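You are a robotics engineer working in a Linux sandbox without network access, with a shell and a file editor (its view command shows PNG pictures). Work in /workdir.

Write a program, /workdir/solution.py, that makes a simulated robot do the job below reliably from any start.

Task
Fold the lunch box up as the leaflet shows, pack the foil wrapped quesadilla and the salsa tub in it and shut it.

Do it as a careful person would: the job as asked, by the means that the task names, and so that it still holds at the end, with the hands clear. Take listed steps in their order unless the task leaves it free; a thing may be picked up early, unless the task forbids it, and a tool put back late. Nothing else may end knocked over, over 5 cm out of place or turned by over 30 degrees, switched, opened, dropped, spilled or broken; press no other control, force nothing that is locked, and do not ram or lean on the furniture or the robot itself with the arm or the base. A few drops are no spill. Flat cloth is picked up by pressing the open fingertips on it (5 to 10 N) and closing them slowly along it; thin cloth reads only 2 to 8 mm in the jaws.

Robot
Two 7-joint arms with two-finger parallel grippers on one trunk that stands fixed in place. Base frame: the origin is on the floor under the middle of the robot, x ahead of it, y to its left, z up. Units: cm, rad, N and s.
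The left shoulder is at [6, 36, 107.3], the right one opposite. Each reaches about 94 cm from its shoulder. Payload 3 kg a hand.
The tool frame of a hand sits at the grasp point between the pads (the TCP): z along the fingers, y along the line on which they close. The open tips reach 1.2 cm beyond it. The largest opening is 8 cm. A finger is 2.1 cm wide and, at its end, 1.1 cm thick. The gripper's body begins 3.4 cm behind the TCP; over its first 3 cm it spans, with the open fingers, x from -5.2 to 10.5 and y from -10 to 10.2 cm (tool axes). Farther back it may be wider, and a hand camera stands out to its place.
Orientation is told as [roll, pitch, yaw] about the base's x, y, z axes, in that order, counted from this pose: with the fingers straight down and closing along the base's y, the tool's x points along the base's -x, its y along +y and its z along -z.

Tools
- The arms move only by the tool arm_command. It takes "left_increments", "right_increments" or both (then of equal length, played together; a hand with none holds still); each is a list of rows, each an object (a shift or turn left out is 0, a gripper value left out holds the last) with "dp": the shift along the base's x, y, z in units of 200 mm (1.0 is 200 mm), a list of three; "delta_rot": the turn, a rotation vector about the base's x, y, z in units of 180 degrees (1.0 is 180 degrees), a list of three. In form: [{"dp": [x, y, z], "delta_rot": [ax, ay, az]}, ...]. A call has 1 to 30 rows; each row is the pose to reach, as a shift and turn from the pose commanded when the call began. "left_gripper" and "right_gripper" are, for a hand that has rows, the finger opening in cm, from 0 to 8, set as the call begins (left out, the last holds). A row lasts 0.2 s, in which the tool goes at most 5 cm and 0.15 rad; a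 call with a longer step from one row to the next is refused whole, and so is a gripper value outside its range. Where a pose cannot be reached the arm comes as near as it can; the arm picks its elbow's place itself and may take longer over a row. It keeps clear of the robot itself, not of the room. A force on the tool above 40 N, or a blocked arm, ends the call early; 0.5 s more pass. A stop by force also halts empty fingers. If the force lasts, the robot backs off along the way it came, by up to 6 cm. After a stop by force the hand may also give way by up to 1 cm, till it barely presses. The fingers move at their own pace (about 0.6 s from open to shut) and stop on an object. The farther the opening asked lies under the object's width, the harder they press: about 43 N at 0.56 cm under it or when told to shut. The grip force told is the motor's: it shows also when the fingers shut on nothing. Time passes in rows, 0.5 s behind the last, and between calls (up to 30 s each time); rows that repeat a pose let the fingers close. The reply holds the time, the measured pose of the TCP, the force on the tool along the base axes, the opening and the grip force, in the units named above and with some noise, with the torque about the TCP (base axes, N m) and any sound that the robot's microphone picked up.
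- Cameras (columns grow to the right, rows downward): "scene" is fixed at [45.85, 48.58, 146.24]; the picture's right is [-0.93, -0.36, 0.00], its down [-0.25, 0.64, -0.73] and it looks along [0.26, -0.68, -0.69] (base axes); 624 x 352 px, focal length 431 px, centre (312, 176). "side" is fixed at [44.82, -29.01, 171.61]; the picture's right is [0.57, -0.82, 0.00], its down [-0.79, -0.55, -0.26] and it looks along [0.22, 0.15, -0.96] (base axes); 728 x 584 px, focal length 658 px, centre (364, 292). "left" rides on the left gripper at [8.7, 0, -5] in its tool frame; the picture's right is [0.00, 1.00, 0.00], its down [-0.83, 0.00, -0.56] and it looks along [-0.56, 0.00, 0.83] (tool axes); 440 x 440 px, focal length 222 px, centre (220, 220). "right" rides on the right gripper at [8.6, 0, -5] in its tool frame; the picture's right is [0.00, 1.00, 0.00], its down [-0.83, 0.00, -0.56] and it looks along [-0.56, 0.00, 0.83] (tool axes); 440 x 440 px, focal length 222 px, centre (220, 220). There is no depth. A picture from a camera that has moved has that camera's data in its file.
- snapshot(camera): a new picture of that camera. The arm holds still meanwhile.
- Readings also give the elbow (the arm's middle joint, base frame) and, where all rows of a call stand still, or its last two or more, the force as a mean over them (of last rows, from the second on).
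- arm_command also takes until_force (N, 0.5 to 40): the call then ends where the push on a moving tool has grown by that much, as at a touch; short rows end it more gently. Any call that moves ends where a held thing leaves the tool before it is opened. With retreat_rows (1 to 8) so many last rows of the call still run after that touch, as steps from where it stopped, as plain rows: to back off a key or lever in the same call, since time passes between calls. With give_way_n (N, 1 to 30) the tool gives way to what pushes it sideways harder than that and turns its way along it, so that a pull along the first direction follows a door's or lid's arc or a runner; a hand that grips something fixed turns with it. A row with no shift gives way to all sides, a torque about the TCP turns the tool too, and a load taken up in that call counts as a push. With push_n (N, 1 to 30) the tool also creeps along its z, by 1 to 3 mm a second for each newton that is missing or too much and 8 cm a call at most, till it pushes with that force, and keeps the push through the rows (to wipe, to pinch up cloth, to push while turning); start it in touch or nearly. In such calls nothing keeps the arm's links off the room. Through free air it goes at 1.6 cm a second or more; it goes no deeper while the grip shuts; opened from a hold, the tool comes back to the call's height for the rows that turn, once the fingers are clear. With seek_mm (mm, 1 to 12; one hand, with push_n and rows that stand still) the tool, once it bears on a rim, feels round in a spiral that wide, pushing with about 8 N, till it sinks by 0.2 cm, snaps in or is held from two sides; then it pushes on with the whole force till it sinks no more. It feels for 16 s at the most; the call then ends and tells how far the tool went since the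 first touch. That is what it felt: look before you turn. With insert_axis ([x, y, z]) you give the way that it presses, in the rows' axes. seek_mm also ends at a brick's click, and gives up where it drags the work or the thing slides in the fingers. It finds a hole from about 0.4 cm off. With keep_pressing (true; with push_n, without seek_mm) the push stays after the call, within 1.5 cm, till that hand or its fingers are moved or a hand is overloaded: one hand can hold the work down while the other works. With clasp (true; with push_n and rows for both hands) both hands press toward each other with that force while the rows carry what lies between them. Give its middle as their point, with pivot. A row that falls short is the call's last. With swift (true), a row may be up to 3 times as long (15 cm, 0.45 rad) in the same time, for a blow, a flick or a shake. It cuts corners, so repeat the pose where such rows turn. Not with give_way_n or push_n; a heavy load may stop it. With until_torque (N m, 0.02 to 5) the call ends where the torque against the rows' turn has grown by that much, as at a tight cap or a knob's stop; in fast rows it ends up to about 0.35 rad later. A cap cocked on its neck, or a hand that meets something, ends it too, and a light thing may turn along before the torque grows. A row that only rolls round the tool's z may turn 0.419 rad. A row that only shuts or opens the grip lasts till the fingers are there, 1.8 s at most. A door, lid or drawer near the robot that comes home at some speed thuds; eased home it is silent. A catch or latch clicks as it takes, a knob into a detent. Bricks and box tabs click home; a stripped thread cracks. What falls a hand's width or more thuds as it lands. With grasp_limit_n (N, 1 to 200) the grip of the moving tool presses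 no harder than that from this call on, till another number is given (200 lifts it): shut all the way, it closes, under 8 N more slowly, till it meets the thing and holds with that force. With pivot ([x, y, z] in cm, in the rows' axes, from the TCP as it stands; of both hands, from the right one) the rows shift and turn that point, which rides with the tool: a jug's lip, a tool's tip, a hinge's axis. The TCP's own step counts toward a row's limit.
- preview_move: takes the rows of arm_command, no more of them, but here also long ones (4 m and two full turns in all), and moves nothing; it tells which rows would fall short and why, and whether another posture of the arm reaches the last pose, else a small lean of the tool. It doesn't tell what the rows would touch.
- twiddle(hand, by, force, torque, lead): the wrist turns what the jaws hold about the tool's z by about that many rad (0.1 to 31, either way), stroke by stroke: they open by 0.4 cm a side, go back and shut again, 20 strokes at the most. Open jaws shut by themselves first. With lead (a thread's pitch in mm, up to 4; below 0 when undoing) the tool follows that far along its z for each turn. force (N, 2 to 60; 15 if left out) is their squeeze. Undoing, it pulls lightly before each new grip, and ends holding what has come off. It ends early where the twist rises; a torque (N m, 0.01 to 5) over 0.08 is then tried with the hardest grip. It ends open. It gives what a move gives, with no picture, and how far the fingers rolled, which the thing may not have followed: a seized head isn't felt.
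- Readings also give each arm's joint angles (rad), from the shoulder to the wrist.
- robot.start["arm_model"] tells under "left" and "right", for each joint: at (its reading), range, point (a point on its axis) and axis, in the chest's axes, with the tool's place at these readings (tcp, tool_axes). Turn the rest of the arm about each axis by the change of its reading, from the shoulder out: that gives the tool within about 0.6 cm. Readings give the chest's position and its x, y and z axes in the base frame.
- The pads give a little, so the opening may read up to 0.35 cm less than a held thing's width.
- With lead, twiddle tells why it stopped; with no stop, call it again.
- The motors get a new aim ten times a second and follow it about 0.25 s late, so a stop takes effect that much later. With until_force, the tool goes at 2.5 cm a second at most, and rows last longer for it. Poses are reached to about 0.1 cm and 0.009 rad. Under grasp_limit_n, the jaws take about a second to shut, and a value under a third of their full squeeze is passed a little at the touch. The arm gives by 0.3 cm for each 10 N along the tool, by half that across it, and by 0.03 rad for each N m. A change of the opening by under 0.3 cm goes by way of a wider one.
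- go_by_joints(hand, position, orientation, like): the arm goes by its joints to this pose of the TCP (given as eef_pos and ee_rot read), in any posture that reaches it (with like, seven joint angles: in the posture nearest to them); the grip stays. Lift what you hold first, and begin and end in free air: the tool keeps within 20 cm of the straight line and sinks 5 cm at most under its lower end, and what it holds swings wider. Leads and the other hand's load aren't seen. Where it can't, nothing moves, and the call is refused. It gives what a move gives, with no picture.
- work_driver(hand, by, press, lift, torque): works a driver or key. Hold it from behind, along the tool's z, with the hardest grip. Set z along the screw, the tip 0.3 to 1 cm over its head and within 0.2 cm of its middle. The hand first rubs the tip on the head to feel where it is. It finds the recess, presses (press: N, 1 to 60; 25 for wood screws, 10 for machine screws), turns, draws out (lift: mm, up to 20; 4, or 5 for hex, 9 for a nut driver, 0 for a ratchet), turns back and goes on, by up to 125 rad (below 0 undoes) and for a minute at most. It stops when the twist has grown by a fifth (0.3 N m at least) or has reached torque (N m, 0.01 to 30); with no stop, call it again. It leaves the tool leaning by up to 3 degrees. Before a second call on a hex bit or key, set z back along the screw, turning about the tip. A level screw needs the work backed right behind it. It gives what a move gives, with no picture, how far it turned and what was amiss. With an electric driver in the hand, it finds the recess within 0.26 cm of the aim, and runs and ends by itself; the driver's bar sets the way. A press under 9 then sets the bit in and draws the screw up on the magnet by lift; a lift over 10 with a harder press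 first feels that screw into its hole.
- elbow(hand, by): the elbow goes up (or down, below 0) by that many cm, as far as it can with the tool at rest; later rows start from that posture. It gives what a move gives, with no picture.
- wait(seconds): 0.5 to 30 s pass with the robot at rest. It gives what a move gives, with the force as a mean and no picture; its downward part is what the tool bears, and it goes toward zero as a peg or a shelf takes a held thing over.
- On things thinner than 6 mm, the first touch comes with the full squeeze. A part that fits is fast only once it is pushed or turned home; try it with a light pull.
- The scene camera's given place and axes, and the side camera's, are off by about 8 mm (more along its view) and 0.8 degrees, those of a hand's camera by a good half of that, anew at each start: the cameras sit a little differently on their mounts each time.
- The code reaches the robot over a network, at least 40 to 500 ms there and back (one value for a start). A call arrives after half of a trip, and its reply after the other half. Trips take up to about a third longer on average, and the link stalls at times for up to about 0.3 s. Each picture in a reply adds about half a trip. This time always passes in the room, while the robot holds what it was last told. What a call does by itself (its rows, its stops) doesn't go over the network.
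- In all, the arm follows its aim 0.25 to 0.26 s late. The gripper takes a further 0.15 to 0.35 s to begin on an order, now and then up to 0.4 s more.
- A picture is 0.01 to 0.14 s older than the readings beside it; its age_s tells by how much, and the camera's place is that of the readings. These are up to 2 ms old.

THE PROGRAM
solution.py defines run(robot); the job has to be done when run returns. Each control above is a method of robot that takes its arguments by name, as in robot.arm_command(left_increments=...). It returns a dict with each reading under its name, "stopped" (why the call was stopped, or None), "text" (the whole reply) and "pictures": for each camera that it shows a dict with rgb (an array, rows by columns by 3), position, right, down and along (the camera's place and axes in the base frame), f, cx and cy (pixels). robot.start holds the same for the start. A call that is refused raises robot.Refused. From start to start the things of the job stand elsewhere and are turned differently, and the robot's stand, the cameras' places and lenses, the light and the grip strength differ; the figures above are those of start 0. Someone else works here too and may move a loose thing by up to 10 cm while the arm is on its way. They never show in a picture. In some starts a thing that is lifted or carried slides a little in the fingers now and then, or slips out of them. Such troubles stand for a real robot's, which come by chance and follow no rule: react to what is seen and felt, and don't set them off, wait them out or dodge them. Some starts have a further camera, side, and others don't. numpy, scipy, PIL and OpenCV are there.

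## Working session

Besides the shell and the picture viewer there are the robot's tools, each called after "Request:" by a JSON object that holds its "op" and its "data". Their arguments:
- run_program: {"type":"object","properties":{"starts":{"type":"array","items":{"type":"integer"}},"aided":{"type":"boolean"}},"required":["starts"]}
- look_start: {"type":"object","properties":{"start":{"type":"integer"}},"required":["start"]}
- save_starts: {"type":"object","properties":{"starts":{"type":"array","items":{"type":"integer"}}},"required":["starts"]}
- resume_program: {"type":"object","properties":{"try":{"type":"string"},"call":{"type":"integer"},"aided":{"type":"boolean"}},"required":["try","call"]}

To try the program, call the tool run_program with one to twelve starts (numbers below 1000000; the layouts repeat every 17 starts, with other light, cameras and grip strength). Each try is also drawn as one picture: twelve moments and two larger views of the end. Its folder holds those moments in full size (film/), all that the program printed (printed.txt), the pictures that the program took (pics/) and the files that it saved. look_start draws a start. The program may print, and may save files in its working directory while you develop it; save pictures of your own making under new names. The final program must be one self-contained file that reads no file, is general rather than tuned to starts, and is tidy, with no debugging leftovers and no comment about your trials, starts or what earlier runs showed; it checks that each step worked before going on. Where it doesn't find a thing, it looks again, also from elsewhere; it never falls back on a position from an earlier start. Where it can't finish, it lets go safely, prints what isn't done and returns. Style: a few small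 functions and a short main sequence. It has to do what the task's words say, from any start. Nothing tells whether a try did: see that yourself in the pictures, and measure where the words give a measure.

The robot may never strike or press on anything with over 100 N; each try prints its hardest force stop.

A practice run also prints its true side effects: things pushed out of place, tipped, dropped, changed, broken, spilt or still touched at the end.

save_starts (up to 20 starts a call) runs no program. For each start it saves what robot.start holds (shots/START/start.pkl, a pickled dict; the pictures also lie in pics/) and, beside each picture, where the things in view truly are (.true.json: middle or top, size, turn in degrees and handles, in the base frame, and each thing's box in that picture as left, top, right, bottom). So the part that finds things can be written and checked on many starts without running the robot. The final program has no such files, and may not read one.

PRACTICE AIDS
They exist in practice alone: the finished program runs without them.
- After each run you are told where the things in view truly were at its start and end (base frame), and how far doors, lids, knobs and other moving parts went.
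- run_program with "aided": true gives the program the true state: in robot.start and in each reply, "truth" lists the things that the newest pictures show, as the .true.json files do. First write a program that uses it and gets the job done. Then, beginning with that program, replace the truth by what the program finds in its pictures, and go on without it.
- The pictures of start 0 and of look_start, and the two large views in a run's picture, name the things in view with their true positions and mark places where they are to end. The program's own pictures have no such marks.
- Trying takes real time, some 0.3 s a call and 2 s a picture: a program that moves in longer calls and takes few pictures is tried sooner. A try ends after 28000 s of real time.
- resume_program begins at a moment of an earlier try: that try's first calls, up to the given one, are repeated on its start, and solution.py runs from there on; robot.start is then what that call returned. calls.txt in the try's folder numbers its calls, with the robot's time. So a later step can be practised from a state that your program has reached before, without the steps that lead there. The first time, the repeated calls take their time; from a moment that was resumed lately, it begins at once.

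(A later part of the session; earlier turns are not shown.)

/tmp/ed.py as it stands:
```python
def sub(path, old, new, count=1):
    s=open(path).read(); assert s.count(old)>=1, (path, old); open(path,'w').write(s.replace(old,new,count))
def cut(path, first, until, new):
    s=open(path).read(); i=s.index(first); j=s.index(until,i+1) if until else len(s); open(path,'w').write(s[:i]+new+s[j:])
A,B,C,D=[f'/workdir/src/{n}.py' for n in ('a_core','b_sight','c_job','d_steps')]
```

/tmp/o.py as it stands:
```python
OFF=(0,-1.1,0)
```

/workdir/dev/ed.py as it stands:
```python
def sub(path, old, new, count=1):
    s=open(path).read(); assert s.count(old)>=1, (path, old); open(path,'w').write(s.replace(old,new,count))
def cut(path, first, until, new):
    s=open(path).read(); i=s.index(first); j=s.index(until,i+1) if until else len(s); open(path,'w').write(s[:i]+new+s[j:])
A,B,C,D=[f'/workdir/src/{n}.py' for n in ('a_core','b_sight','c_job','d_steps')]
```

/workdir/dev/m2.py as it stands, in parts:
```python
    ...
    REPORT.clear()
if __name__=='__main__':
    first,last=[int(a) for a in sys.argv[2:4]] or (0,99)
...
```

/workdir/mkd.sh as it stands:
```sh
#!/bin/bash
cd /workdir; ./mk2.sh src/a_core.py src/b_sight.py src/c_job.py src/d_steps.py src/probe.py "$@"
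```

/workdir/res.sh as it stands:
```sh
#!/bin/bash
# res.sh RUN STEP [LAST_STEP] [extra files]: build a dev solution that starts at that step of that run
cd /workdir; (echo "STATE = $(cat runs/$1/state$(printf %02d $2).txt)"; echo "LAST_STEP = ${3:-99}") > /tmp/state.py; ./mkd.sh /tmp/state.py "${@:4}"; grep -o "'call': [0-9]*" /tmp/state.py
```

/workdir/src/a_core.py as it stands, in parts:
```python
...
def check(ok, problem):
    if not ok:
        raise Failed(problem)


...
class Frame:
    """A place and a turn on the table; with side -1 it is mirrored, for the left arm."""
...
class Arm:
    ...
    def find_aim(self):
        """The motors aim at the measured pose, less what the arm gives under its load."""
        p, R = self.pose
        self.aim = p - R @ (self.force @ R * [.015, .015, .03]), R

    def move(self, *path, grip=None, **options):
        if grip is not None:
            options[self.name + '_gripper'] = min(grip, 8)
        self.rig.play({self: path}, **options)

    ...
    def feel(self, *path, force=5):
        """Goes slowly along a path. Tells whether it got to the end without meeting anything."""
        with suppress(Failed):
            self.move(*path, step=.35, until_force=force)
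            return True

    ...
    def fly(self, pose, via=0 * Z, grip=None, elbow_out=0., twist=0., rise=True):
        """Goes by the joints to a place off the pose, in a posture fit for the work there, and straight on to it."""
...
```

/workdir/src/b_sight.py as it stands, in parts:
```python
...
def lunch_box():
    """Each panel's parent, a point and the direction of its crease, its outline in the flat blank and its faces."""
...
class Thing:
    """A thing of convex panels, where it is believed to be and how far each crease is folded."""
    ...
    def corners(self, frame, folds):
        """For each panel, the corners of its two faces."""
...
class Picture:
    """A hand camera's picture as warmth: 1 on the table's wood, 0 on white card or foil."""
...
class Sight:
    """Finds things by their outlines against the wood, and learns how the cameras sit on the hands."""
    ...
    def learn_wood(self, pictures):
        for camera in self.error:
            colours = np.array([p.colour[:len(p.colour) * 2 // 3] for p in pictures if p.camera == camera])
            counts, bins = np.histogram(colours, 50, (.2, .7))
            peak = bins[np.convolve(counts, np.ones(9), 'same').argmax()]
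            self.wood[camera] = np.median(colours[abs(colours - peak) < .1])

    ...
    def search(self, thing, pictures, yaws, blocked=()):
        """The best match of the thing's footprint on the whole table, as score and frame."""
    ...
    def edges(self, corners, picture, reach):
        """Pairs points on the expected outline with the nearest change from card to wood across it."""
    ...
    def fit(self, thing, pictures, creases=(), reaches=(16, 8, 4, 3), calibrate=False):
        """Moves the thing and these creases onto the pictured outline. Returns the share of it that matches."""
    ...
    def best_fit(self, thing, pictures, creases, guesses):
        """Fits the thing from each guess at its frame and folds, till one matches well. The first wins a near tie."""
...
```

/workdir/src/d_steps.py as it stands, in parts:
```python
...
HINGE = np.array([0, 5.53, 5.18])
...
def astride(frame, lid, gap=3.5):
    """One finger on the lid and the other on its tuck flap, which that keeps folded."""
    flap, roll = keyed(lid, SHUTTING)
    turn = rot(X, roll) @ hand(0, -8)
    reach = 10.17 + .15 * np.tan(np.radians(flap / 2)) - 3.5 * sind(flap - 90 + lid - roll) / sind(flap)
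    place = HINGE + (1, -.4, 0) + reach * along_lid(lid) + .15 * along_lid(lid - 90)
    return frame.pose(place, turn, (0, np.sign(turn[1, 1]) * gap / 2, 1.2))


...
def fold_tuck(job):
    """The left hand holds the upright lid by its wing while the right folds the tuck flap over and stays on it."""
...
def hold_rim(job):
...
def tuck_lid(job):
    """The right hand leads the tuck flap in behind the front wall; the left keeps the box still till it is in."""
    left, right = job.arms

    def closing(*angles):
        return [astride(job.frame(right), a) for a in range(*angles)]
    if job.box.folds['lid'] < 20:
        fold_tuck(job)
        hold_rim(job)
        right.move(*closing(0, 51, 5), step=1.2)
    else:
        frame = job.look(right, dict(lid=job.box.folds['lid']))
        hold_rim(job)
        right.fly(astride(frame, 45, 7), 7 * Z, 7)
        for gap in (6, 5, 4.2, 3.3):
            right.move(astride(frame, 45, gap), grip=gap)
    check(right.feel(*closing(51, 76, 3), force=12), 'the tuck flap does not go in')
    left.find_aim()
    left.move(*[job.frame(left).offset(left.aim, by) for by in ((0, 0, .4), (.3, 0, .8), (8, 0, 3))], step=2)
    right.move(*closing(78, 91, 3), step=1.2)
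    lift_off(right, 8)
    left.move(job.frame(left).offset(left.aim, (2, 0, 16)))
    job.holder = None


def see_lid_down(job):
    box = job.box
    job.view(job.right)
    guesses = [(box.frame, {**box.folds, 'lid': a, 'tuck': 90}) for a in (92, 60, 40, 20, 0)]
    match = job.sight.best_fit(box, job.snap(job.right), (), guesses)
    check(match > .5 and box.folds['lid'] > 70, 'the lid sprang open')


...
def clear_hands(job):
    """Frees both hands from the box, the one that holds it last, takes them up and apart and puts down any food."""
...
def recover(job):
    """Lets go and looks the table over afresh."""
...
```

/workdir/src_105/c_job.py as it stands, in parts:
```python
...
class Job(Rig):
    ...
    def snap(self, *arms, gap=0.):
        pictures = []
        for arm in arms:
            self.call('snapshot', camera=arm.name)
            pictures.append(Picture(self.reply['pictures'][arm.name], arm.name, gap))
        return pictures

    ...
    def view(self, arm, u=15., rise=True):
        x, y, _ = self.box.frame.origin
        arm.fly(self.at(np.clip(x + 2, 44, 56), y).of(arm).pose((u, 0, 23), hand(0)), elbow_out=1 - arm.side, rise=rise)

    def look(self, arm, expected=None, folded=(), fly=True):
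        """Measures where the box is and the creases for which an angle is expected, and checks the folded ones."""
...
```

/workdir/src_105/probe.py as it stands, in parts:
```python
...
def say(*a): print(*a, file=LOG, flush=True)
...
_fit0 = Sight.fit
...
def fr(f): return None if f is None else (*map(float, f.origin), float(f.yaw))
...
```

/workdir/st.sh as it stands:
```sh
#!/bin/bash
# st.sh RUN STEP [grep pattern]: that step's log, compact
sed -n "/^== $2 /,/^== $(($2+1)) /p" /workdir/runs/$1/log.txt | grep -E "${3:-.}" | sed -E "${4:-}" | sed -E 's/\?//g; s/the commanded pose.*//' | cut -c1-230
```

```bash
cd /workdir && ./st.sh $(ls runs | tail -1) 15 "tuck_lid|clear_h|STOP|FAIL|FIT" 's/ FW=.*LID=/ LID=/; s/ RBE=.*TF=/ TF=/; s/ Q\(.*//; s/tuck_lid//' | head -60
```

```text
   FIT fold_tuck:5 lunch box q=0.94 err [0.   0.19 0.  ] -0.8 prior [-0.18 -0.33] lid 2/3
   STOP stopped in row 1 (right hand): the held thing left the tool; 
[422] :9 l[8.5 -2.2 6.5] F[0.2 -2.0 9.7] g2.54 r[1.5 -2.4 10.9] F[-3.1 0.5 3.3] g3.56 | BW=86 LID=50 TF=106 @48.2,-4.8,-91
[423] :16 l[8.5 -2.3 6.5] F[0.7 -0.0 10.5] g2.54 r[1.7 -3.6 8.6] F[-0.8 0.2 0.3] g3.49 | BW=86 LID=70 TF=98 @48.3,-4.8,-91
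   STOP stopped in row 12 (right hand): the held thing left the tool; 
[424] :16 l[8.5 -2.3 6.5] F[1.7 -0.2 11.4] g2.53 r[1.7 -3.6 8.4] F[-1.5 -2.0 8.0] g3.49 | BW=86 LID=72 TF=98 @48.3,-4.8,-91
[425] :18 l[16.7 -3.0 9.1] F[0.2 0.9 -0.1] g2.51 r[1.7 -3.7 8.1] F[0.1 0.4 3.2] g3.49 | BW=91 LID=75 TF=97 @48.3,-4.9,-91
[426] :19 r[1.7 -3.6 6.6] F[-0.9 0.7 2.6] g3.49 | BW=91 LID=90 TF=89 @48.2,-4.9,-91
[427] :20 r[1.7 -3.6 8.1] F[0.8 0.8 0.2] g3.49 | BW=91 LID=90 TF=89 @48.2,-4.9,-91
[428] :20 l[16.7 -2.8 9.1] F[1.0 0.3 0.5] g2.51 r[1.7 -3.6 16.1] F[0.2 0.3 -0.6] g3.49 | BW=91 LID=90 TF=89 @48.2,-4.9,-91
[429] :21 l[18.6 -3.0 25.1] F[0.3 -1.5 -0.9] g2.51 | BW=91 LID=90 TF=89 @48.2,-4.9,-91
```

```bash
cd /workdir && cat > dev/off.py <<'EOF'

_feel1 = Arm.feel; TRIES = []
def _feel(self, *path, force=5):
    if force == 12 and not TRIES:
        TRIES.append(1); _feel1(self, *path[:UPTO], force=force); return False
    return _feel1(self, *path, force=force)
Arm.feel = _feel
EOF
echo "UPTO=5" > /tmp/o.py; ./res.sh 106_start109 15 99 /tmp/o.py dev/off.py
```

```text
'call': 407
```

Request:
{"op": "resume_program", "data": {"try": "106_start109", "call": 407, "aided": true}}

```text
start 109: the program ran to its end; ended at 1030 s after 233 calls; force stops 0; side effects: none; picture: runs/113_start109/film.png
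truly, at the start (base frame, cm): lunch box middle [38.1, -20.1, 74.1], turned -79.0 degrees; foil wrapped quesadilla middle [51.6, -40.3, 74.8], turned -141.0 degrees; lunch box inside top [38.5, -20.0, 74.3], turned -79.0 degrees; salsa tub middle [36.2, -51.5, 75.0], turned -162.0 degrees; lunch box right inner wall middle [41.4, -36.4, 74.1], turned to 0.0 degrees (shut 90.0, open 0.0); lunch box right wall top middle [40.8, -33.6, 74.1], turned to 0.0 degrees (shut 90.0, open 0.0); lunch box left back ear middle [43.7, -8.5, 74.1], turned to 0.0 degrees (shut 90.0, open 0.0); lunch box left lid wing middle [51.6, -8.2, 74.1], turned to 0.0 degrees (shut 90.0, open 0.0); lunch box right outer wall middle [40.3, -30.8, 74.1], turned to -0.0 degrees (shut 90.0, open 0.0); lunch box right front ear middle [32.6, -31.7, 74.1], turned to -0.0 degrees (shut 90.0, open 0.0); lunch box back wall middle [45.8, -18.6, 74.1], turned to -0.0 degrees (shut 90.0, open 0.0); lunch box lid middle [53.3, -17.1, 74.1], turned to -0.0 degrees (shut 90.0, open 0.0); lunch box left outer wall middle [36.0, -9.4, 74.1], turned to -0.0 degrees (shut 90.0, open 0.0); lunch box left wall top middle [35.4, -6.6, 74.1], turned to 0.0 degrees (shut 90.0, open 0.0); lunch box right back ear middle [47.7, -28.7, 74.1], turned to 0.0 degrees (shut 90.0, open 0.0); lunch box left inner wall middle [34.9, -3.8, 74.1], turned to 0.0 degrees (shut 90.0, open 0.0)
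truly, at the end (base frame, cm): lunch box middle [49.8, -4.7, 74.1], turned -70.0 degrees; foil wrapped quesadilla middle [50.1, -7.1, 75.1], turned -162.0 degrees; lunch box inside top [50.2, -4.6, 74.3], turned -70.0 degrees; salsa tub middle [48.4, -2.4, 75.3], turned -74.0 degrees; lunch box right lid wing middle [52.1, -11.1, 81.2], turned to 102.9 degrees (shut 90.0, open 0.0); lunch box tuck flap middle [45.3, -6.4, 85.1], turned to 57.1 degrees (shut 90.0, open 0.0); lunch box right wall top middle [52.6, -12.3, 79.3], turned to 90.1 degrees (shut 90.0, open 0.0); lunch box left lid wing middle [47.5, 1.6, 81.2], turned to 103.0 degrees (shut 90.0, open 0.0); lunch box lid middle [51.0, -4.3, 82.5], turned to 48.7 degrees (shut 90.0, open 0.0); lunch box right outer wall middle [52.7, -12.6, 76.7], turned to 89.4 degrees (shut 90.0, open 0.0); lunch box left wall top middle [47.1, 2.8, 79.2], turned to 91.4 degrees (shut 90.0, open 0.0); lunch box right inner wall middle [52.4, -11.9, 76.7], turned to 89.1 degrees (shut 90.0, open 0.0); lunch box right back ear middle [55.3, -11.3, 76.5], turned to 89.5 degrees (shut 90.0, open 0.0); lunch box left outer wall middle [47.0, 3.1, 76.7], turned to 89.4 degrees (shut 90.0, open 0.0); lunch box left front ear middle [44.2, 1.7, 76.7], turned to 89.4 degrees (shut 90.0, open 0.0); lunch box front wall middle [44.7, -6.6, 76.7], turned to 86.3 degrees (shut 90.0, open 0.0)
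truly, parts that move: lunch box right inner wall turns from 90 (shut) to 0 (open) degrees: 0 at the start, 0 to 89.1 on the way, 89.1 at the end; lunch box right wall top turns from 90 (shut) to 0 (open) degrees: 0 at the start, 0 to 90.8 on the way, 90.1 at the end; lunch box left back ear turns from 90 (shut) to 0 (open) degrees: 0 at the start, 0 to 89.5 on the way, 89.5 at the end; lunch box left lid wing turns from 90 (shut) to 0 (open) degrees: 0 at the start, 0 to 172 on the way, 103 at the end; lunch box right outer wall turns from 90 (shut) to 0 (open) degrees: -0 at the start, -0 to 89.4 on the way, 89.4 at the end; lunch box right front ear turns from 90 (shut) to 0 (open) degrees: -0 at the start, -0 to 89.4 on the way, 89.4 at the end; lunch box back wall turns from 90 (shut) to 0 (open) degrees: -0 at the start, -0 to 91.5 on the way, 91.4 at the end; lunch box lid turns from 90 (shut) to 0 (open) degrees: -0 at the start, -0 to 90.1 on the way, 48.7 at the end
Stopped: the robot refused: it found no way there; nothing moved. Not done: shut lid
```

```bash
cd /workdir && ./st.sh $(ls runs | tail -1) 15 "tuck_lid|clear_h|STOP|FAIL|FIT" 's/ FW=.*LID=/ LID=/; s/ RBE=.*TF=/ TF=/; s/ Q\(.*//; s/tuck_lid//; s/ l\[[^]]*\] F\[[^]]*\] g[0-9.]*//' | head -50
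```

```text
   FIT fold_tuck:5 lunch box q=0.94 err [0.01 0.2  0.  ] -0.7 prior [-0.18 -0.33] lid 2/3
[421] :9 r[1.2 -1.5 10.8] F[1.4 1.4 2.7] g3.88 | BW=86 LID=44 TF=118 @48.6,-5.1,-89
[422] :16 r[1.2 -2.9 9.3] F[-0.6 -0.5 1.5] g3.52 | BW=86 LID=61 TF=111 @48.9,-5.1,-88
   STOP stopped in row 8 (right hand): the held thing left the tool; 
[423] :16 r[1.2 -2.9 9.3] F[-0.4 -3.5 5.1] g3.52 | BW=86 LID=61 TF=111 @48.9,-5.1,-88
   FAILED check:2 the tuck flap does not go in
[424] clear_hands:11 r[1.3 -2.9 9.4] F[-0.3 -1.3 1.4] g4.52 | BW=86 LID=58 TF=100 @48.9,-5.1,-88
[425] clear_hands:12 r[1.3 -2.8 10.1] F[0.9 -1.8 1.3] g4.51 | BW=86 LID=54 TF=101 @48.9,-5.1,-88
[426] clear_hands:13 r[2.1 -4.2 15.8] F[-0.5 0.1 -0.1] g4.51 | BW=92 LID=33 TF=68 @48.9,-5.1,-88
[427] clear_hands:14 r[2.1 -4.2 19.9] F[0.4 0.6 0.2] g4.51 | BW=92 LID=33 TF=68 @48.9,-5.1,-88
[428] clear_hands:14 r[2.0 -4.3 23.9] F[0.2 -0.0 -0.5] g4.51 | BW=92 LID=33 TF=68 @48.9,-5.1,-88
[429] clear_hands:11 r[2.1 -4.3 23.9] F[-0.2 1.2 0.4] g4.51 | BW=92 LID=33 TF=68 @48.9,-5.1,-88
[430] clear_hands:12 | BW=92 LID=33 TF=68 @48.9,-5.1,-88
[431] clear_hands:13 | BW=92 LID=33 TF=68 @48.9,-5.1,-88
[432] clear_hands:14 | BW=92 LID=33 TF=68 @48.9,-5.1,-88
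[433] clear_hands:14 r[2.1 -4.2 23.9] F[-0.2 1.3 0.0] g4.51 | BW=92 LID=33 TF=68 @48.9,-5.1,-88
[434] clear_hands:14 | BW=92 LID=33 TF=68 @48.9,-5.1,-88
[435] clear_hands:14 | BW=92 LID=33 TF=68 @48.9,-5.1,-88
[436] clear_hands:17 r[14.1 -4.7 24.0] F[0.6 -0.1 0.0] g4.51 | BW=92 LID=33 TF=68 @48.9,-5.1,-88
[437] clear_hands:17 | BW=92 LID=33 TF=68 @48.9,-5.1,-88
   FIT recover lunch box True [-0.05  0.13  0.  ] 0 front 91/87 back 94/92 lid 30/33 left side 90/89 right side 89/89
[456] :11 r[15.0 1.6 24.2] F[0.6 -0.1 0.2] g8.01 | BW=92 LID=33 TF=68 @48.9,-5.1,-88
[457] :11 | BW=92 LID=33 TF=68 @48.9,-5.1,-88
   FIT :11 lunch box q=0.94 err [-0.04  0.15  0.  ] -0.3 prior [-0.05  0.13] lid 30/33
[464] :13 r[15.0 1.6 24.2] F[-0.2 0.1 -0.2] g6.99 | BW=92 LID=33 TF=68 @48.9,-5.1,-88
[465] :13 r[1.2 -3.3 18.2] F[0.3 -0.5 0.2] g6.99 | BW=92 LID=33 TF=68 @48.9,-5.1,-88
[466] :13 r[1.1 -3.2 11.3] F[0.2 0.1 -0.6] g7.00 | BW=92 LID=43 TF=68 @48.9,-5.1,-88
[467] :15 r[1.0 -2.3 11.6] F[-1.3 4.5 3.1] g6.14 | BW=92 LID=37 TF=77 @48.8,-5.2,-89
[468] :15 r[1.0 -0.7 12.2] F[-0.3 3.6 15.0] g5.27 | BW=92 LID=26 TF=96 @48.0,-5.2,-89
[469] :15 r[1.0 -0.2 12.4] F[3.4 10.2 16.4] g4.93 | BW=92 LID=22 TF=102 @48.0,-5.2,-89
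[470] :15 r[1.0 0.2 12.5] F[3.1 8.5 18.0] g4.78 | BW=92 LID=19 TF=106 @48.0,-5.2,-89
[471] :16 r[1.1 0.8 12.3] F[0.3 2.2 7.3] g4.16 | BW=91 LID=17 TF=118 @46.9,-5.2,-90
   STOP stopped in row 6 (right hand): the force on the tool changed by as much as was asked; 
   FAILED check:2 stopped in row 6 (right hand): the force on the tool changed by as much as was asked; 
   FAILED check:2 the tuck flap does not go in
[472] clear_hands:11 r[1.1 0.7 12.3] F[-0.3 -1.5 0.3] g4.75 | BW=91 LID=16 TF=95 @46.9,-5.2,-90
[473] clear_hands:12 r[0.9 0.5 12.9] F[-0.2 0.4 -1.4] g4.81 | BW=91 LID=16 TF=87 @46.9,-5.3,-90
[474] clear_hands:13 r[1.2 -0.1 15.2] F[-0.2 -0.8 0.4] g4.74 | BW=91 LID=18 TF=66 @46.9,-5.3,-90
   STOP stopped in row 3 (right hand): the held thing left the tool; 
[475] clear_hands:13 r[1.9 -0.8 18.7] F[0.1 0.5 0.5] g4.74 | BW=91 LID=25 TF=59 @46.9,-5.3,-90
[476] clear_hands:14 r[1.8 -0.7 19.9] F[0.2 0.1 -0.5] g4.74 | BW=91 LID=25 TF=59 @46.9,-5.3,-90
[477] clear_hands:14 r[1.8 -0.8 23.9] F[-0.5 -0.7 0.8] g4.74 | BW=91 LID=25 TF=59 @46.9,-5.3,-90
[478] clear_hands:11 r[1.7 -0.6 23.9] F[0.0 0.4 0.4] g4.74 | BW=91 LID=25 TF=59 @46.8,-5.4,-90
[479] clear_hands:12 | BW=91 LID=25 TF=59 @46.8,-5.4,-90
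[480] clear_hands:13 | BW=91 LID=25 TF=59 @46.8,-5.4,-90
[481] clear_hands:14 r[1.7 -0.6 23.9] F[0.3 -0.0 0.1] g4.74 | BW=91 LID=25 TF=59 @46.8,-5.4,-90
[482] clear_hands:14 | BW=91 LID=25 TF=59 @46.8,-5.4,-90
[483] clear_hands:14 | BW=91 LID=25 TF=59 @46.8,-5.4,-90
[484] clear_hands:14 | BW=91 LID=25 TF=59 @46.8,-5.4,-90
[485] clear_hands:17 r[13.7 -0.6 23.9] F[-0.1 0.1 -0.2] g4.74 | BW=91 LID=25 TF=59 @46.8,-5.4,-90
```

```bash
cd /workdir && python3 - <<'EOF'
exec(open('/workdir/dev/ed.py').read())
sub(D,"right.move(*closing(0, 51, 5), step=1.2)","right.move(*closing(0, 56, 5), step=1.2)")
sub(D,"""        right.fly(astride(frame, 45, 7), 7 * Z, 7)
        for gap in (6, 5, 4.2, 3.3):
            right.move(astride(frame, 45, gap), grip=gap)
    check(right.feel(*closing(51, 76, 3), force=12)""","""        right.fly(astride(frame, 40, 8), 7 * Z, 8)
        right.move(*[astride(frame, a, 8) for a in (45, 50, 55, 60)], step=1.2)
        for gap in np.arange(7, 3.4, -.5):
            right.move(astride(frame, 60, gap), grip=gap)
    check(right.feel(*closing(60, 76, 3), force=12)""")
EOF
cat > dev/off.py <<'EOF'

_feel1 = Arm.feel; TRIES = []
def _feel(self, *path, force=5):
    if force == 12 and not TRIES:
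        TRIES.append(1); _feel1(self, *path[:UPTO], force=force); return False
    return _feel1(self, *path, force=force)
Arm.feel = _feel
RETRY = False
def shut_lid(job):
    with suppress(Failed): tuck_lid(job)
    clear_hands(job); job.box.folds['lid'] = 33
    for arm in job.arms: job.view(arm)
    tuck_lid(job)
EOF
echo "UPTO=2" > /tmp/o.py; ./res.sh 106_start109 15 99 /tmp/o.py dev/off.py
```

```text
'call': 407
```

Request:
{"op": "resume_program", "data": {"try": "106_start109", "call": 407, "aided": true}}

```text
start 109: the program ran to its end; ended at 744 s after 57 calls; force stops 0; side effects: none; picture: runs/114_start109/film.png
truly, at the start (base frame, cm): lunch box middle [38.1, -20.1, 74.1], turned -79.0 degrees; foil wrapped quesadilla middle [51.6, -40.3, 74.8], turned -141.0 degrees; lunch box inside top [38.5, -20.0, 74.3], turned -79.0 degrees; salsa tub middle [36.2, -51.5, 75.0], turned -162.0 degrees; lunch box right inner wall middle [41.4, -36.4, 74.1], turned to 0.0 degrees (shut 90.0, open 0.0); lunch box right wall top middle [40.8, -33.6, 74.1], turned to 0.0 degrees (shut 90.0, open 0.0); lunch box left back ear middle [43.7, -8.5, 74.1], turned to 0.0 degrees (shut 90.0, open 0.0); lunch box left lid wing middle [51.6, -8.2, 74.1], turned to 0.0 degrees (shut 90.0, open 0.0); lunch box right outer wall middle [40.3, -30.8, 74.1], turned to -0.0 degrees (shut 90.0, open 0.0); lunch box right front ear middle [32.6, -31.7, 74.1], turned to -0.0 degrees (shut 90.0, open 0.0); lunch box back wall middle [45.8, -18.6, 74.1], turned to -0.0 degrees (shut 90.0, open 0.0); lunch box lid middle [53.3, -17.1, 74.1], turned to -0.0 degrees (shut 90.0, open 0.0); lunch box left outer wall middle [36.0, -9.4, 74.1], turned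 to -0.0 degrees (shut 90.0, open 0.0); lunch box left wall top middle [35.4, -6.6, 74.1], turned to 0.0 degrees (shut 90.0, open 0.0); lunch box right back ear middle [47.7, -28.7, 74.1], turned to 0.0 degrees (shut 90.0, open 0.0); lunch box left inner wall middle [34.9, -3.8, 74.1], turned to 0.0 degrees (shut 90.0, open 0.0)
truly, at the end (base frame, cm): lunch box middle [48.4, -5.3, 74.1], turned -92.0 degrees; foil wrapped quesadilla middle [48.1, -7.5, 75.1], turned 178.0 degrees; lunch box inside top [48.8, -5.3, 74.3], turned -92.0 degrees; salsa tub middle [47.8, -2.7, 75.3], turned -94.0 degrees; lunch box lid middle [48.7, -5.3, 79.8], turned to 84.5 degrees (shut 90.0, open 0.0); lunch box tuck flap middle [43.5, -5.2, 78.2], turned to 92.6 degrees (shut 90.0, open 0.0); lunch box right wall top middle [48.2, -13.3, 79.3], turned to 90.3 degrees (shut 90.0, open 0.0); lunch box right lid wing middle [48.2, -12.1, 78.1], turned to 102.9 degrees (shut 90.0, open 0.0); lunch box front wall middle [43.0, -5.1, 76.7], turned to 86.7 degrees (shut 90.0, open 0.0); lunch box left wall top middle [48.6, 2.7, 79.2], turned to 91.6 degrees (shut 90.0, open 0.0); lunch box left lid wing middle [48.6, 1.5, 78.1], turned to 103.0 degrees (shut 90.0, open 0.0); lunch box right front ear middle [45.0, -13.2, 76.7], turned to 89.4 degrees (shut 90.0, open 0.0); lunch box right inner wall middle [48.2, -12.9, 76.7], turned to 88.9 degrees (shut 90.0, open 0.0); lunch box right outer wall middle [48.1, -13.7, 76.7], turned to 89.4 degrees (shut 90.0, open 0.0); lunch box back wall middle [53.7, -5.5, 76.7], turned to 88.8 degrees (shut 90.0, open 0.0); lunch box left front ear middle [45.5, 2.8, 76.7], turned to 89.4 degrees (shut 90.0, open 0.0)
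truly, parts that move: lunch box right inner wall turns from 90 (shut) to 0 (open) degrees: 0 at the start, 0 to 88.9 on the way, 88.9 at the end; lunch box right wall top turns from 90 (shut) to 0 (open) degrees: 0 at the start, 0 to 90.8 on the way, 90.3 at the end; lunch box left back ear turns from 90 (shut) to 0 (open) degrees: 0 at the start, 0 to 89.5 on the way, 89.4 at the end; lunch box left lid wing turns from 90 (shut) to 0 (open) degrees: 0 at the start, 0 to 172 on the way, 103 at the end; lunch box right outer wall turns from 90 (shut) to 0 (open) degrees: -0 at the start, -0 to 89.4 on the way, 89.4 at the end; lunch box right front ear turns from 90 (shut) to 0 (open) degrees: -0 at the start, -0 to 89.4 on the way, 89.4 at the end; lunch box back wall turns from 90 (shut) to 0 (open) degrees: -0 at the start, -0 to 91.5 on the way, 88.8 at the end; lunch box lid turns from 90 (shut) to 0 (open) degrees: -0 at the start, -0 to 84.6 on the way, 84.5 at the end
The lunch box is folded, packed and shut.
```

```bash
cd /workdir && ./st.sh $(ls runs | tail -1) 15 "tuck_lid|STOP|FAIL|FIT" 's/ FW=.*LID=/ LID=/; s/ RBE=.*TF=/ TF=/; s/ Q\(.*//; s/tuck_lid//; s/ l\[[^]]*\] F\[[^]]*\] g[0-9.]*//' | head -40
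```

```text
   FIT fold_tuck:5 lunch box q=0.94 err [0.01 0.19 0.  ] -0.7 prior [-0.18 -0.33] lid 2/3
[420] :9 r[1.3 -2.2 10.2] F[1.4 -4.7 7.2] g3.42 | BW=86 LID=52 TF=118 @48.7,-5.1,-88
[421] :17 r[1.3 -2.5 9.3] F[-1.4 -0.1 4.9] g3.49 | BW=86 LID=59 TF=118 @48.7,-5.1,-88
   FAILED check:2 the tuck flap does not go in
[438] :11 | BW=92 LID=31 TF=68 @48.8,-5.1,-88
[439] :11 | BW=92 LID=31 TF=68 @48.8,-5.1,-88
   FIT :11 lunch box q=0.85 err [-0.   -0.25  0.  ] 1.5 prior [0.01 0.19] lid 36/31
[445] :13 r[15.1 1.6 24.2] F[0.0 0.2 -0.2] g7.98 | BW=92 LID=31 TF=68 @48.8,-5.1,-88
[446] :13 r[1.3 -3.6 18.9] F[0.1 -0.0 -0.1] g7.98 | BW=92 LID=31 TF=68 @48.8,-5.1,-88
[447] :13 r[1.2 -3.6 11.9] F[-0.3 0.3 1.0] g7.99 | BW=92 LID=41 TF=68 @48.8,-5.1,-88
[448] :14 r[1.3 -5.2 8.9] F[0.8 -0.4 2.1] g7.99 | BW=92 LID=60 TF=68 @48.8,-5.1,-88
[449] :16 r[1.3 -4.6 9.1] F[0.9 1.6 2.3] g7.01 | BW=92 LID=59 TF=68 @48.7,-5.2,-89
[450] :16 r[1.3 -4.2 9.2] F[-0.5 -0.3 2.1] g6.57 | BW=92 LID=58 TF=70 @48.6,-5.2,-89
[451] :16 r[1.3 -3.5 9.7] F[-2.4 2.7 1.7] g5.95 | BW=92 LID=52 TF=87 @48.4,-5.2,-90
   STOP stopped in row 1 (right hand): the held thing left the tool; 
[452] :16 r[1.4 -3.7 9.1] F[-0.3 -1.2 1.5] g6.05 | BW=92 LID=59 TF=84 @48.2,-5.2,-91
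[453] :16 r[1.4 -3.3 9.1] F[0.2 -0.8 1.7] g5.39 | BW=92 LID=60 TF=90 @48.1,-5.2,-92
[454] :16 r[1.3 -3.1 9.2] F[0.4 -0.8 0.8] g4.99 | BW=92 LID=59 TF=98 @48.1,-5.3,-92
[455] :16 r[1.4 -2.7 9.2] F[-0.4 -2.0 1.1] g4.54 | BW=92 LID=59 TF=108 @47.9,-5.3,-93
[456] :16 r[1.3 -2.5 9.3] F[0.1 -2.9 1.3] g5.40 | BW=92 LID=55 TF=105 @48.0,-5.3,-93
[457] :16 r[1.3 -2.3 9.5] F[2.9 -5.0 5.6] g3.77 | BW=92 LID=57 TF=118 @48.0,-5.3,-93
[458] :17 r[1.3 -2.8 8.3] F[-1.0 -3.8 8.6] g3.58 | BW=92 LID=71 TF=117 @48.0,-5.3,-93
[459] :19 r[1.3 -2.9 8.3] F[2.0 -3.5 9.8] g3.58 | BW=90 LID=71 TF=117 @48.1,-5.3,-93
[460] :20 r[1.3 -3.1 7.3] F[-0.4 -3.0 19.3] g3.88 | BW=89 LID=85 TF=100 @48.4,-5.2,-92
[461] :21 r[1.4 -3.3 7.6] F[0.5 -0.1 0.6] g4.81 | BW=89 LID=84 TF=93 @48.4,-5.3,-92
   STOP stopped in row 4 (right hand): the held thing left the tool; 
[462] :21 r[1.2 -3.2 8.1] F[0.4 -0.2 -0.4] g3.54 | BW=89 LID=84 TF=93 @48.4,-5.3,-92
[463] :21 r[1.3 -3.1 16.1] F[0.5 0.1 0.7] g3.54 | BW=89 LID=84 TF=93 @48.4,-5.3,-92
[464] :22 | BW=89 LID=84 TF=93 @48.4,-5.3,-92
```

```bash
cd /workdir && python3 - <<'EOF'
exec(open('/workdir/dev/ed.py').read())
sub(D,"place = HINGE + (1, -.4, 0)","place = HINGE + (1, -.55, 0)")
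cut(D,"    def closing(*angles):","    left.find_aim()\n    left.move(*[job.frame(left)","""    def closing(*angles):
        return [astride(job.frame(right), a, gap) for a in range(*angles)]
    if job.box.folds['lid'] < 20:
        gap = 3.5
        fold_tuck(job)
        hold_rim(job)
        right.move(*closing(0, 56, 5), step=1.2)
    else:
        gap, frame = 8, job.look(right, dict(lid=job.box.folds['lid']))
        hold_rim(job)
        right.fly(astride(frame, 40, gap), 7 * Z, gap)
        right.move(*closing(45, 61, 5), step=1.2)
        for gap in np.linspace(7, 4.5, 6):
            right.move(astride(frame, 60, gap), grip=gap)
    check(right.feel(*closing(60, 76, 3), force=12), 'the tuck flap does not go in')
""")
EOF
cat > dev/lidchk.py <<'EOF'
import sys, json, glob, os, re
from PIL import Image
exec(''.join(open(f'/workdir/src/{n}.py').read() for n in ('a_core', 'b_sight')))
def load(f):
    d = json.load(open(f[:-3] + 'json')); d['rgb'] = np.array(Image.open(f).convert('RGB'))
    return Picture(d, 'left' if 'left' in os.path.basename(f) else 'right')
def setup(run):
    fs = [f for f in sorted(glob.glob(f'/workdir/runs/{run}/pics/*_*.png')) if re.search('left|right', os.path.basename(f)) and not os.path.basename(f).startswith('000')]
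    S, box = Sight(), Thing('b', lunch_box()); P = [load(f) for f in fs[:8]]
    S.learn_wood(P); box.frame = S.search(box, P, np.arange(-180, 180, 4))[1]; S.fit(box, P, calibrate=True)
    for s in ('left', 'right'): box.folds.update({f'{s} {p}': 90 for p in ('side', 'rim', 'inner', 'front ear', 'back ear')}); box.folds[s + ' wing'] = 103
    box.folds.update(front=88, back=88, lid=92, tuck=90)
    return S, box, fs
if __name__ == '__main__':
    for run, idx in (('105_start103', (520, 528, 557, 565)), ('105_start113', (482, 490, 518, 527, 553, 561)), ('105_start102', (517, 526)), ('105_start104', ()), ('105_start105', ()), ('105_start106', ()), ('105_start107', ()), ('105_start108', ()), ('105_start110', ()), ('105_start111', ()), ('105_start112', ())):
        S, box, fs = setup(run); F = dict(box.folds)
        for f in [f for f in fs if int(os.path.basename(f)[:3]) in idx] or fs[-2:]:
            p = load(f); box.folds = dict(F)
            S.best_fit(box, [p], (), [(Frame((x, y, 74), -88), F) for x in (48, 49.5) for y in (-4, -6)]); fr = box.frame
            o = []
            for a in (92, 60, 40, 20, 0):
                box.frame, box.folds = fr, {**F, 'lid': a}; o.append(round(S.fit(box, [p]), 2))
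            box.frame, box.folds = fr, F; sm, _, vis = S.edges(box.corners(fr, F), p, 3)
            print(run, os.path.basename(f), fr.origin.round(1), round(fr.yaw), o, len(sm), vis)
EOF
python3 dev/lidchk.py
```

```text
105_start103 520_right.png [49.3 -5.5 74. ] -86 [np.float64(0.79), np.float64(0.77), np.float64(0.7), np.float64(0.75), np.float64(0.67)] 140 144
105_start103 528_right.png [49.4 -5.3 74. ] -87 [np.float64(0.77), np.float64(0.73), np.float64(0.72), np.float64(0.63), np.float64(0.68)] 138 146
105_start103 557_right.png [49.4 -5.3 74. ] -87 [np.float64(0.86), np.float64(0.83), np.float64(0.82), np.float64(0.83), np.float64(0.68)] 149 149
105_start103 565_right.png [49.4 -5.3 74. ] -87 [np.float64(0.81), np.float64(0.78), np.float64(0.77), np.float64(0.78), np.float64(0.71)] 143 151
105_start113 482_right.png [49.8 -5.4 74. ] -87 [np.float64(0.79), np.float64(0.78), np.float64(0.8), np.float64(0.77), np.float64(0.67)] 143 143
105_start113 490_right.png [49.8 -5.3 74. ] -88 [np.float64(0.81), np.float64(0.79), np.float64(0.83), np.float64(0.78), np.float64(0.7)] 143 143
105_start113 518_right.png [49.8 -5.2 74. ] -88 [np.float64(0.84), np.float64(0.81), np.float64(0.87), np.float64(0.8), np.float64(0.69)] 144 144
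105_start113 527_right.png [49.9 -5.2 74. ] -88 [np.float64(0.83), np.float64(0.8), np.float64(0.84), np.float64(0.8), np.float64(0.71)] 143 143
105_start113 553_right.png [49.8 -5.2 74. ] -88 [np.float64(0.83), np.float64(0.82), np.float64(0.87), np.float64(0.81), np.float64(0.69)] 143 143
105_start113 561_right.png [49.9 -5.2 74. ] -88 [np.float64(0.85), np.float64(0.83), np.float64(0.85), np.float64(0.83), np.float64(0.7)] 146 146
105_start102 517_right.png [49.  -5.5 74. ] -88 [np.float64(0.94), np.float64(0.85), np.float64(0.87), np.float64(0.92), np.float64(0.74)] 146 146
105_start102 526_right.png [49.1 -5.5 74. ] -88 [np.float64(0.93), np.float64(0.84), np.float64(0.87), np.float64(0.93), np.float64(0.73)] 142 142
105_start104 484_right.png [49.4 -5.5 74. ] -86 [np.float64(0.8), np.float64(0.79), np.float64(0.75), np.float64(0.79), np.float64(0.73)] 146 146
105_start104 492_right.png [49.4 -5.5 74. ] -86 [np.float64(0.86), np.float64(0.81), np.float64(0.79), np.float64(0.82), np.float64(0.75)] 143 143
105_start105 555_right.png [49.  -5.3 74. ] -88 [np.float64(0.93), np.float64(0.84), np.float64(0.87), np.float64(0.95), np.float64(0.74)] 147 147
105_start105 563_right.png [49.  -5.3 74. ] -88 [np.float64(0.95), np.float64(0.84), np.float64(0.87), np.float64(0.95), np.float64(0.75)] 145 145
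105_start106 584_right.png [49.3 -5.3 74. ] -86 [np.float64(0.84), np.float64(0.81), np.float64(0.78), np.float64(0.81), np.float64(0.73)] 144 144
105_start106 593_right.png [49.3 -5.3 74. ] -86 [np.float64(0.85), np.float64(0.82), np.float64(0.83), np.float64(0.84), np.float64(0.73)] 142 142
105_start107 495_right.png [49.2 -5.2 74. ] -86 [np.float64(0.81), np.float64(0.8), np.float64(0.76), np.float64(0.8), np.float64(0.69)] 145 145
105_start107 503_right.png [49.2 -5.1 74. ] -86 [np.float64(0.81), np.float64(0.82), np.float64(0.79), np.float64(0.81), np.float64(0.73)] 146 148
105_start108 508_right.png [49.2 -5.2 74. ] -87 [np.float64(0.78), np.float64(0.78), np.float64(0.74), np.float64(0.78), np.float64(0.72)] 142 142
105_start108 517_right.png [49.2 -5.1 74. ] -87 [np.float64(0.8), np.float64(0.8), np.float64(0.76), np.float64(0.79), np.float64(0.72)] 143 143
105_start110 497_right.png [49.4 -5.3 74. ] -88 [np.float64(0.86), np.float64(0.82), np.float64(0.82), np.float64(0.83), np.float64(0.72)] 141 141
105_start110 505_right.png [49.5 -5.2 74. ] -88 [np.float64(0.9), np.float64(0.85), np.float64(0.86), np.float64(0.87), np.float64(0.7)] 140 140
105_start111 524_right.png [49.1 -5.2 74. ] -88 [np.float64(0.78), np.float64(0.77), np.float64(0.72), np.float64(0.77), np.float64(0.7)] 146 147
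105_start111 532_right.png [49.1 -5.2 74. ] -88 [np.float64(0.79), np.float64(0.76), np.float64(0.75), np.float64(0.74), np.float64(0.7)] 142 146
105_start112 507_right.png [49.3 -5.5 74. ] -86 [np.float64(0.78), np.float64(0.78), np.float64(0.73), np.float64(0.78), np.float64(0.71)] 145 145
105_start112 515_right.png [49.2 -5.5 74. ] -85 [np.float64(0.79), np.float64(0.8), np.float64(0.74), np.float64(0.79), np.float64(0.7)] 144 144
```

```bash
cd /workdir && python3 - <<'EOF'
exec(open('/workdir/dev/ed.py').read())
sub(D,"""    job.view(job.right)
    guesses = [(box.frame, {**box.folds, 'lid': a, 'tuck': 90}) for a in (92, 60, 40, 20, 0)]""","""    job.view(job.right, 2)
    guesses = [(box.frame, {**box.folds, 'lid': a, 'tuck': 90 if a > 70 else 68}) for a in (92, 50, 35, 20, 0)]""")
EOF
cat > dev/off.py <<'EOF'

_feel1 = Arm.feel; TRIES = []
def _feel(self, *path, force=5):
    if force == 12 and not TRIES:
        TRIES.append(1); _feel1(self, *path[:UPTO], force=force); return False
    return _feel1(self, *path, force=force)
Arm.feel = _feel
RETRY = False
def table(job):
    box = job.box; fr, F = box.frame, dict(box.folds)
    for u in (2, 7):
        job.view(job.right, u); P = job.snap(job.right); o = []
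        for a in (92, 80, 65, 50, 35, 20, 0):
            box.frame, box.folds = fr, {**F, 'lid': a, 'tuck': 90 if a > 70 else 68}; o.append(round(float(_fit0(job.sight, box, P)), 2))
        say('   FIT table', u, o)
    box.frame, box.folds = fr, F
_shut1 = shut_lid
def shut_lid(job):
    with suppress(Failed): tuck_lid(job)
    clear_hands(job); job.box.folds['lid'] = 33
    job.view(job.left, 19); table(job)
    _shut1(job); table(job)
EOF
echo "UPTO=3" > /tmp/o.py; ./res.sh 106_start109 15 99 /tmp/o.py dev/off.py
```

```text
'call': 407
```

Request:
{"op": "resume_program", "data": {"try": "106_start109", "call": 407, "aided": true}}

```text
start 109: the program ran to its end; ended at 751 s after 67 calls; force stops 0; side effects: none; picture: runs/115_start109/film.png
truly, at the start (base frame, cm): lunch box middle [38.1, -20.1, 74.1], turned -79.0 degrees; foil wrapped quesadilla middle [51.6, -40.3, 74.8], turned -141.0 degrees; lunch box inside top [38.5, -20.0, 74.3], turned -79.0 degrees; salsa tub middle [36.2, -51.5, 75.0], turned -162.0 degrees; lunch box right inner wall middle [41.4, -36.4, 74.1], turned to 0.0 degrees (shut 90.0, open 0.0); lunch box right wall top middle [40.8, -33.6, 74.1], turned to 0.0 degrees (shut 90.0, open 0.0); lunch box left back ear middle [43.7, -8.5, 74.1], turned to 0.0 degrees (shut 90.0, open 0.0); lunch box left lid wing middle [51.6, -8.2, 74.1], turned to 0.0 degrees (shut 90.0, open 0.0); lunch box right outer wall middle [40.3, -30.8, 74.1], turned to -0.0 degrees (shut 90.0, open 0.0); lunch box right front ear middle [32.6, -31.7, 74.1], turned to -0.0 degrees (shut 90.0, open 0.0); lunch box back wall middle [45.8, -18.6, 74.1], turned to -0.0 degrees (shut 90.0, open 0.0); lunch box lid middle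 [53.3, -17.1, 74.1], turned to -0.0 degrees (shut 90.0, open 0.0); lunch box left outer wall middle [36.0, -9.4, 74.1], turned to -0.0 degrees (shut 90.0, open 0.0); lunch box left wall top middle [35.4, -6.6, 74.1], turned to 0.0 degrees (shut 90.0, open 0.0); lunch box right back ear middle [47.7, -28.7, 74.1], turned to 0.0 degrees (shut 90.0, open 0.0); lunch box left inner wall middle [34.9, -3.8, 74.1], turned to 0.0 degrees (shut 90.0, open 0.0)
truly, at the end (base frame, cm): lunch box middle [48.2, -5.1, 74.1], turned -91.0 degrees; foil wrapped quesadilla middle [48.2, -7.3, 75.1], turned 179.0 degrees; lunch box inside top [48.6, -5.1, 74.3], turned -91.0 degrees; salsa tub middle [47.7, -2.5, 75.3], turned -94.0 degrees; lunch box left lid wing middle [48.9, 1.6, 82.3], turned to 103.1 degrees (shut 90.0, open 0.0); lunch box right lid wing middle [48.6, -11.9, 82.3], turned to 103.1 degrees (shut 90.0, open 0.0); lunch box tuck flap middle [45.1, -5.1, 86.8], turned to 67.5 degrees (shut 90.0, open 0.0); lunch box left wall top middle [48.4, 2.9, 79.2], turned to 91.7 degrees (shut 90.0, open 0.0); lunch box right wall top middle [48.1, -13.2, 79.3], turned to 90.3 degrees (shut 90.0, open 0.0); lunch box lid middle [50.3, -5.2, 83.3], turned to 35.8 degrees (shut 90.0, open 0.0); lunch box left front ear middle [45.2, 3.0, 76.8], turned to 89.4 degrees (shut 90.0, open 0.0); lunch box right front ear middle [44.8, -13.1, 76.8], turned to 89.4 degrees (shut 90.0, open 0.0); lunch box left outer wall middle [48.4, 3.2, 76.7], turned to 89.4 degrees (shut 90.0, open 0.0); lunch box right outer wall middle [48.1, -13.5, 76.7], turned to 89.4 degrees (shut 90.0, open 0.0); lunch box left inner wall middle [48.4, 2.5, 76.7], turned to 87.5 degrees (shut 90.0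, open 0.0); lunch box right inner wall middle [48.1, -12.8, 76.7], turned to 88.9 degrees (shut 90.0, open 0.0)
truly, parts that move: lunch box right inner wall turns from 90 (shut) to 0 (open) degrees: 0 at the start, 0 to 88.9 on the way, 88.9 at the end; lunch box right wall top turns from 90 (shut) to 0 (open) degrees: 0 at the start, 0 to 90.8 on the way, 90.3 at the end; lunch box left back ear turns from 90 (shut) to 0 (open) degrees: 0 at the start, 0 to 89.5 on the way, 89.5 at the end; lunch box left lid wing turns from 90 (shut) to 0 (open) degrees: 0 at the start, 0 to 172 on the way, 103.1 at the end; lunch box right outer wall turns from 90 (shut) to 0 (open) degrees: -0 at the start, -0 to 89.4 on the way, 89.4 at the end; lunch box right front ear turns from 90 (shut) to 0 (open) degrees: -0 at the start, -0 to 89.4 on the way, 89.4 at the end; lunch box back wall turns from 90 (shut) to 0 (open) degrees: -0 at the start, -0 to 91.5 on the way, 91.5 at the end; lunch box lid turns from 90 (shut) to 0 (open) degrees: -0 at the start, -0 to 64.4 on the way, 35.8 at the end
Stopped: the tuck flap does not go in. Not done: shut lid
```

```bash
cd /workdir && ./st.sh $(ls runs | tail -1) 15 "tuck_lid|shut_lid:7|STOP|FAIL|FIT" 's/ FW=.*LID=/ LID=/; s/ RBE=.*TF=/ TF=/; s/ Q\(.*//; s/tuck_lid//; s/ l\[[^]]*\] F\[[^]]*\] g[0-9.]*//' | head -40
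```

```text
   FIT fold_tuck:5 lunch box q=0.94 err [-0.06  0.21  0.  ] -0.8 prior [-0.28 -0.32] lid 2/3
[420] :10 r[1.3 -2.3 10.2] F[0.2 -2.4 3.0] g3.83 | BW=86 LID=52 TF=113 @48.6,-5.1,-89
[421] :18 r[1.3 -2.9 8.9] F[-1.4 0.0 2.8] g3.37 | BW=86 LID=64 TF=117 @48.7,-5.1,-89
   FAILED check:2 the tuck flap does not go in
   FIT table 2 [0.56, 0.55, 0.64, 0.57, 0.89, 0.54, 0.27]
   FIT table 7 [0.58, 0.55, 0.59, 0.58, 0.78, 0.59, 0.35]
[441] :12 r[15.1 1.8 24.2] F[-0.1 0.2 -0.1] g4.52 | BW=92 LID=33 TF=68 @48.7,-5.1,-88
[442] :12 | BW=92 LID=33 TF=68 @48.7,-5.1,-88
   FIT :12 lunch box q=0.83 err [-0.04 -0.24  0.  ] 1.2 prior [0.03 0.31] lid 39/33
[449] :14 r[15.1 1.8 24.2] F[-0.1 0.0 -0.3] g8.00 | BW=92 LID=33 TF=68 @48.7,-5.1,-88
[450] :14 r[1.2 -3.7 18.8] F[0.2 1.2 0.4] g8.00 | BW=92 LID=33 TF=68 @48.7,-5.1,-88
[451] :14 r[1.2 -3.7 11.9] F[-0.3 0.2 1.8] g8.00 | BW=92 LID=42 TF=67 @48.7,-5.1,-88
[452] :15 r[1.3 -5.2 9.0] F[1.4 1.4 1.4] g8.00 | BW=92 LID=60 TF=67 @48.7,-5.1,-89
[453] :17 r[1.4 -4.7 9.1] F[0.7 0.8 1.6] g7.01 | BW=92 LID=60 TF=67 @48.6,-5.1,-89
[454] :17 r[1.4 -4.3 9.2] F[0.2 -0.0 2.1] g6.58 | BW=92 LID=59 TF=70 @48.5,-5.2,-90
[455] :17 r[1.5 -3.8 9.6] F[0.8 -2.2 9.5] g6.07 | BW=92 LID=54 TF=81 @48.3,-5.1,-91
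[456] :17 r[1.5 -3.7 9.3] F[0.1 -0.4 0.4] g5.48 | BW=92 LID=58 TF=87 @48.3,-5.1,-91
   STOP stopped in row 1 (right hand): the held thing left the tool; 
[457] :17 r[1.5 -3.7 9.2] F[-1.0 -0.1 1.5] g5.48 | BW=92 LID=59 TF=86 @48.3,-5.1,-91
[458] :17 r[1.4 -3.4 9.3] F[-1.4 -0.7 0.6] g5.01 | BW=92 LID=59 TF=93 @48.3,-5.1,-91
[459] :17 r[1.3 -3.1 9.3] F[0.6 -2.3 2.6] g4.53 | BW=92 LID=60 TF=99 @48.2,-5.1,-91
[460] :18 r[1.4 -3.5 8.9] F[0.5 -2.1 2.1] g4.53 | BW=92 LID=64 TF=91 @48.3,-5.1,-91
   STOP stopped in row 6 (right hand): the force on the tool changed by as much as was asked; 
   FAILED check:2 stopped in row 6 (right hand): the force on the tool changed by as much as was asked; 
   FAILED check:2 the tuck flap does not go in
```

```bash
cd /workdir && python3 - <<'EOF'
exec(open('/workdir/dev/ed.py').read())
sub(D,"np.linspace(7, 4.5, 6)","np.linspace(7, 4, 7)")
EOF
cat > dev/off.py <<'EOF'

_feel1 = Arm.feel; TRIES = []
def _feel(self, *path, force=5):
    if force == 12 and not TRIES:
        TRIES.append(1); _feel1(self, *path[:UPTO], force=force); return False
    return _feel1(self, *path, force=force)
Arm.feel = _feel
RETRY = False
def table(job):
    box = job.box; fr, F = box.frame, dict(box.folds)
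    P = job.snap(job.right); o = []
    for a in (92, 80, 65, 50, 35, 20, 0):
        box.frame, box.folds = fr, {**F, 'lid': a, 'tuck': 90 if a > 70 else 68}; o.append(round(float(_fit0(job.sight, box, P)), 2))
    say('   FIT table', o)
_shut1 = shut_lid
def shut_lid(job):
    with suppress(Failed): tuck_lid(job)
    recover(job)
    _shut1(job); table(job)
EOF
echo "UPTO=3" > /tmp/o.py; ./res.sh 106_start109 15 99 /tmp/o.py dev/off.py
```

```text
'call': 407
```

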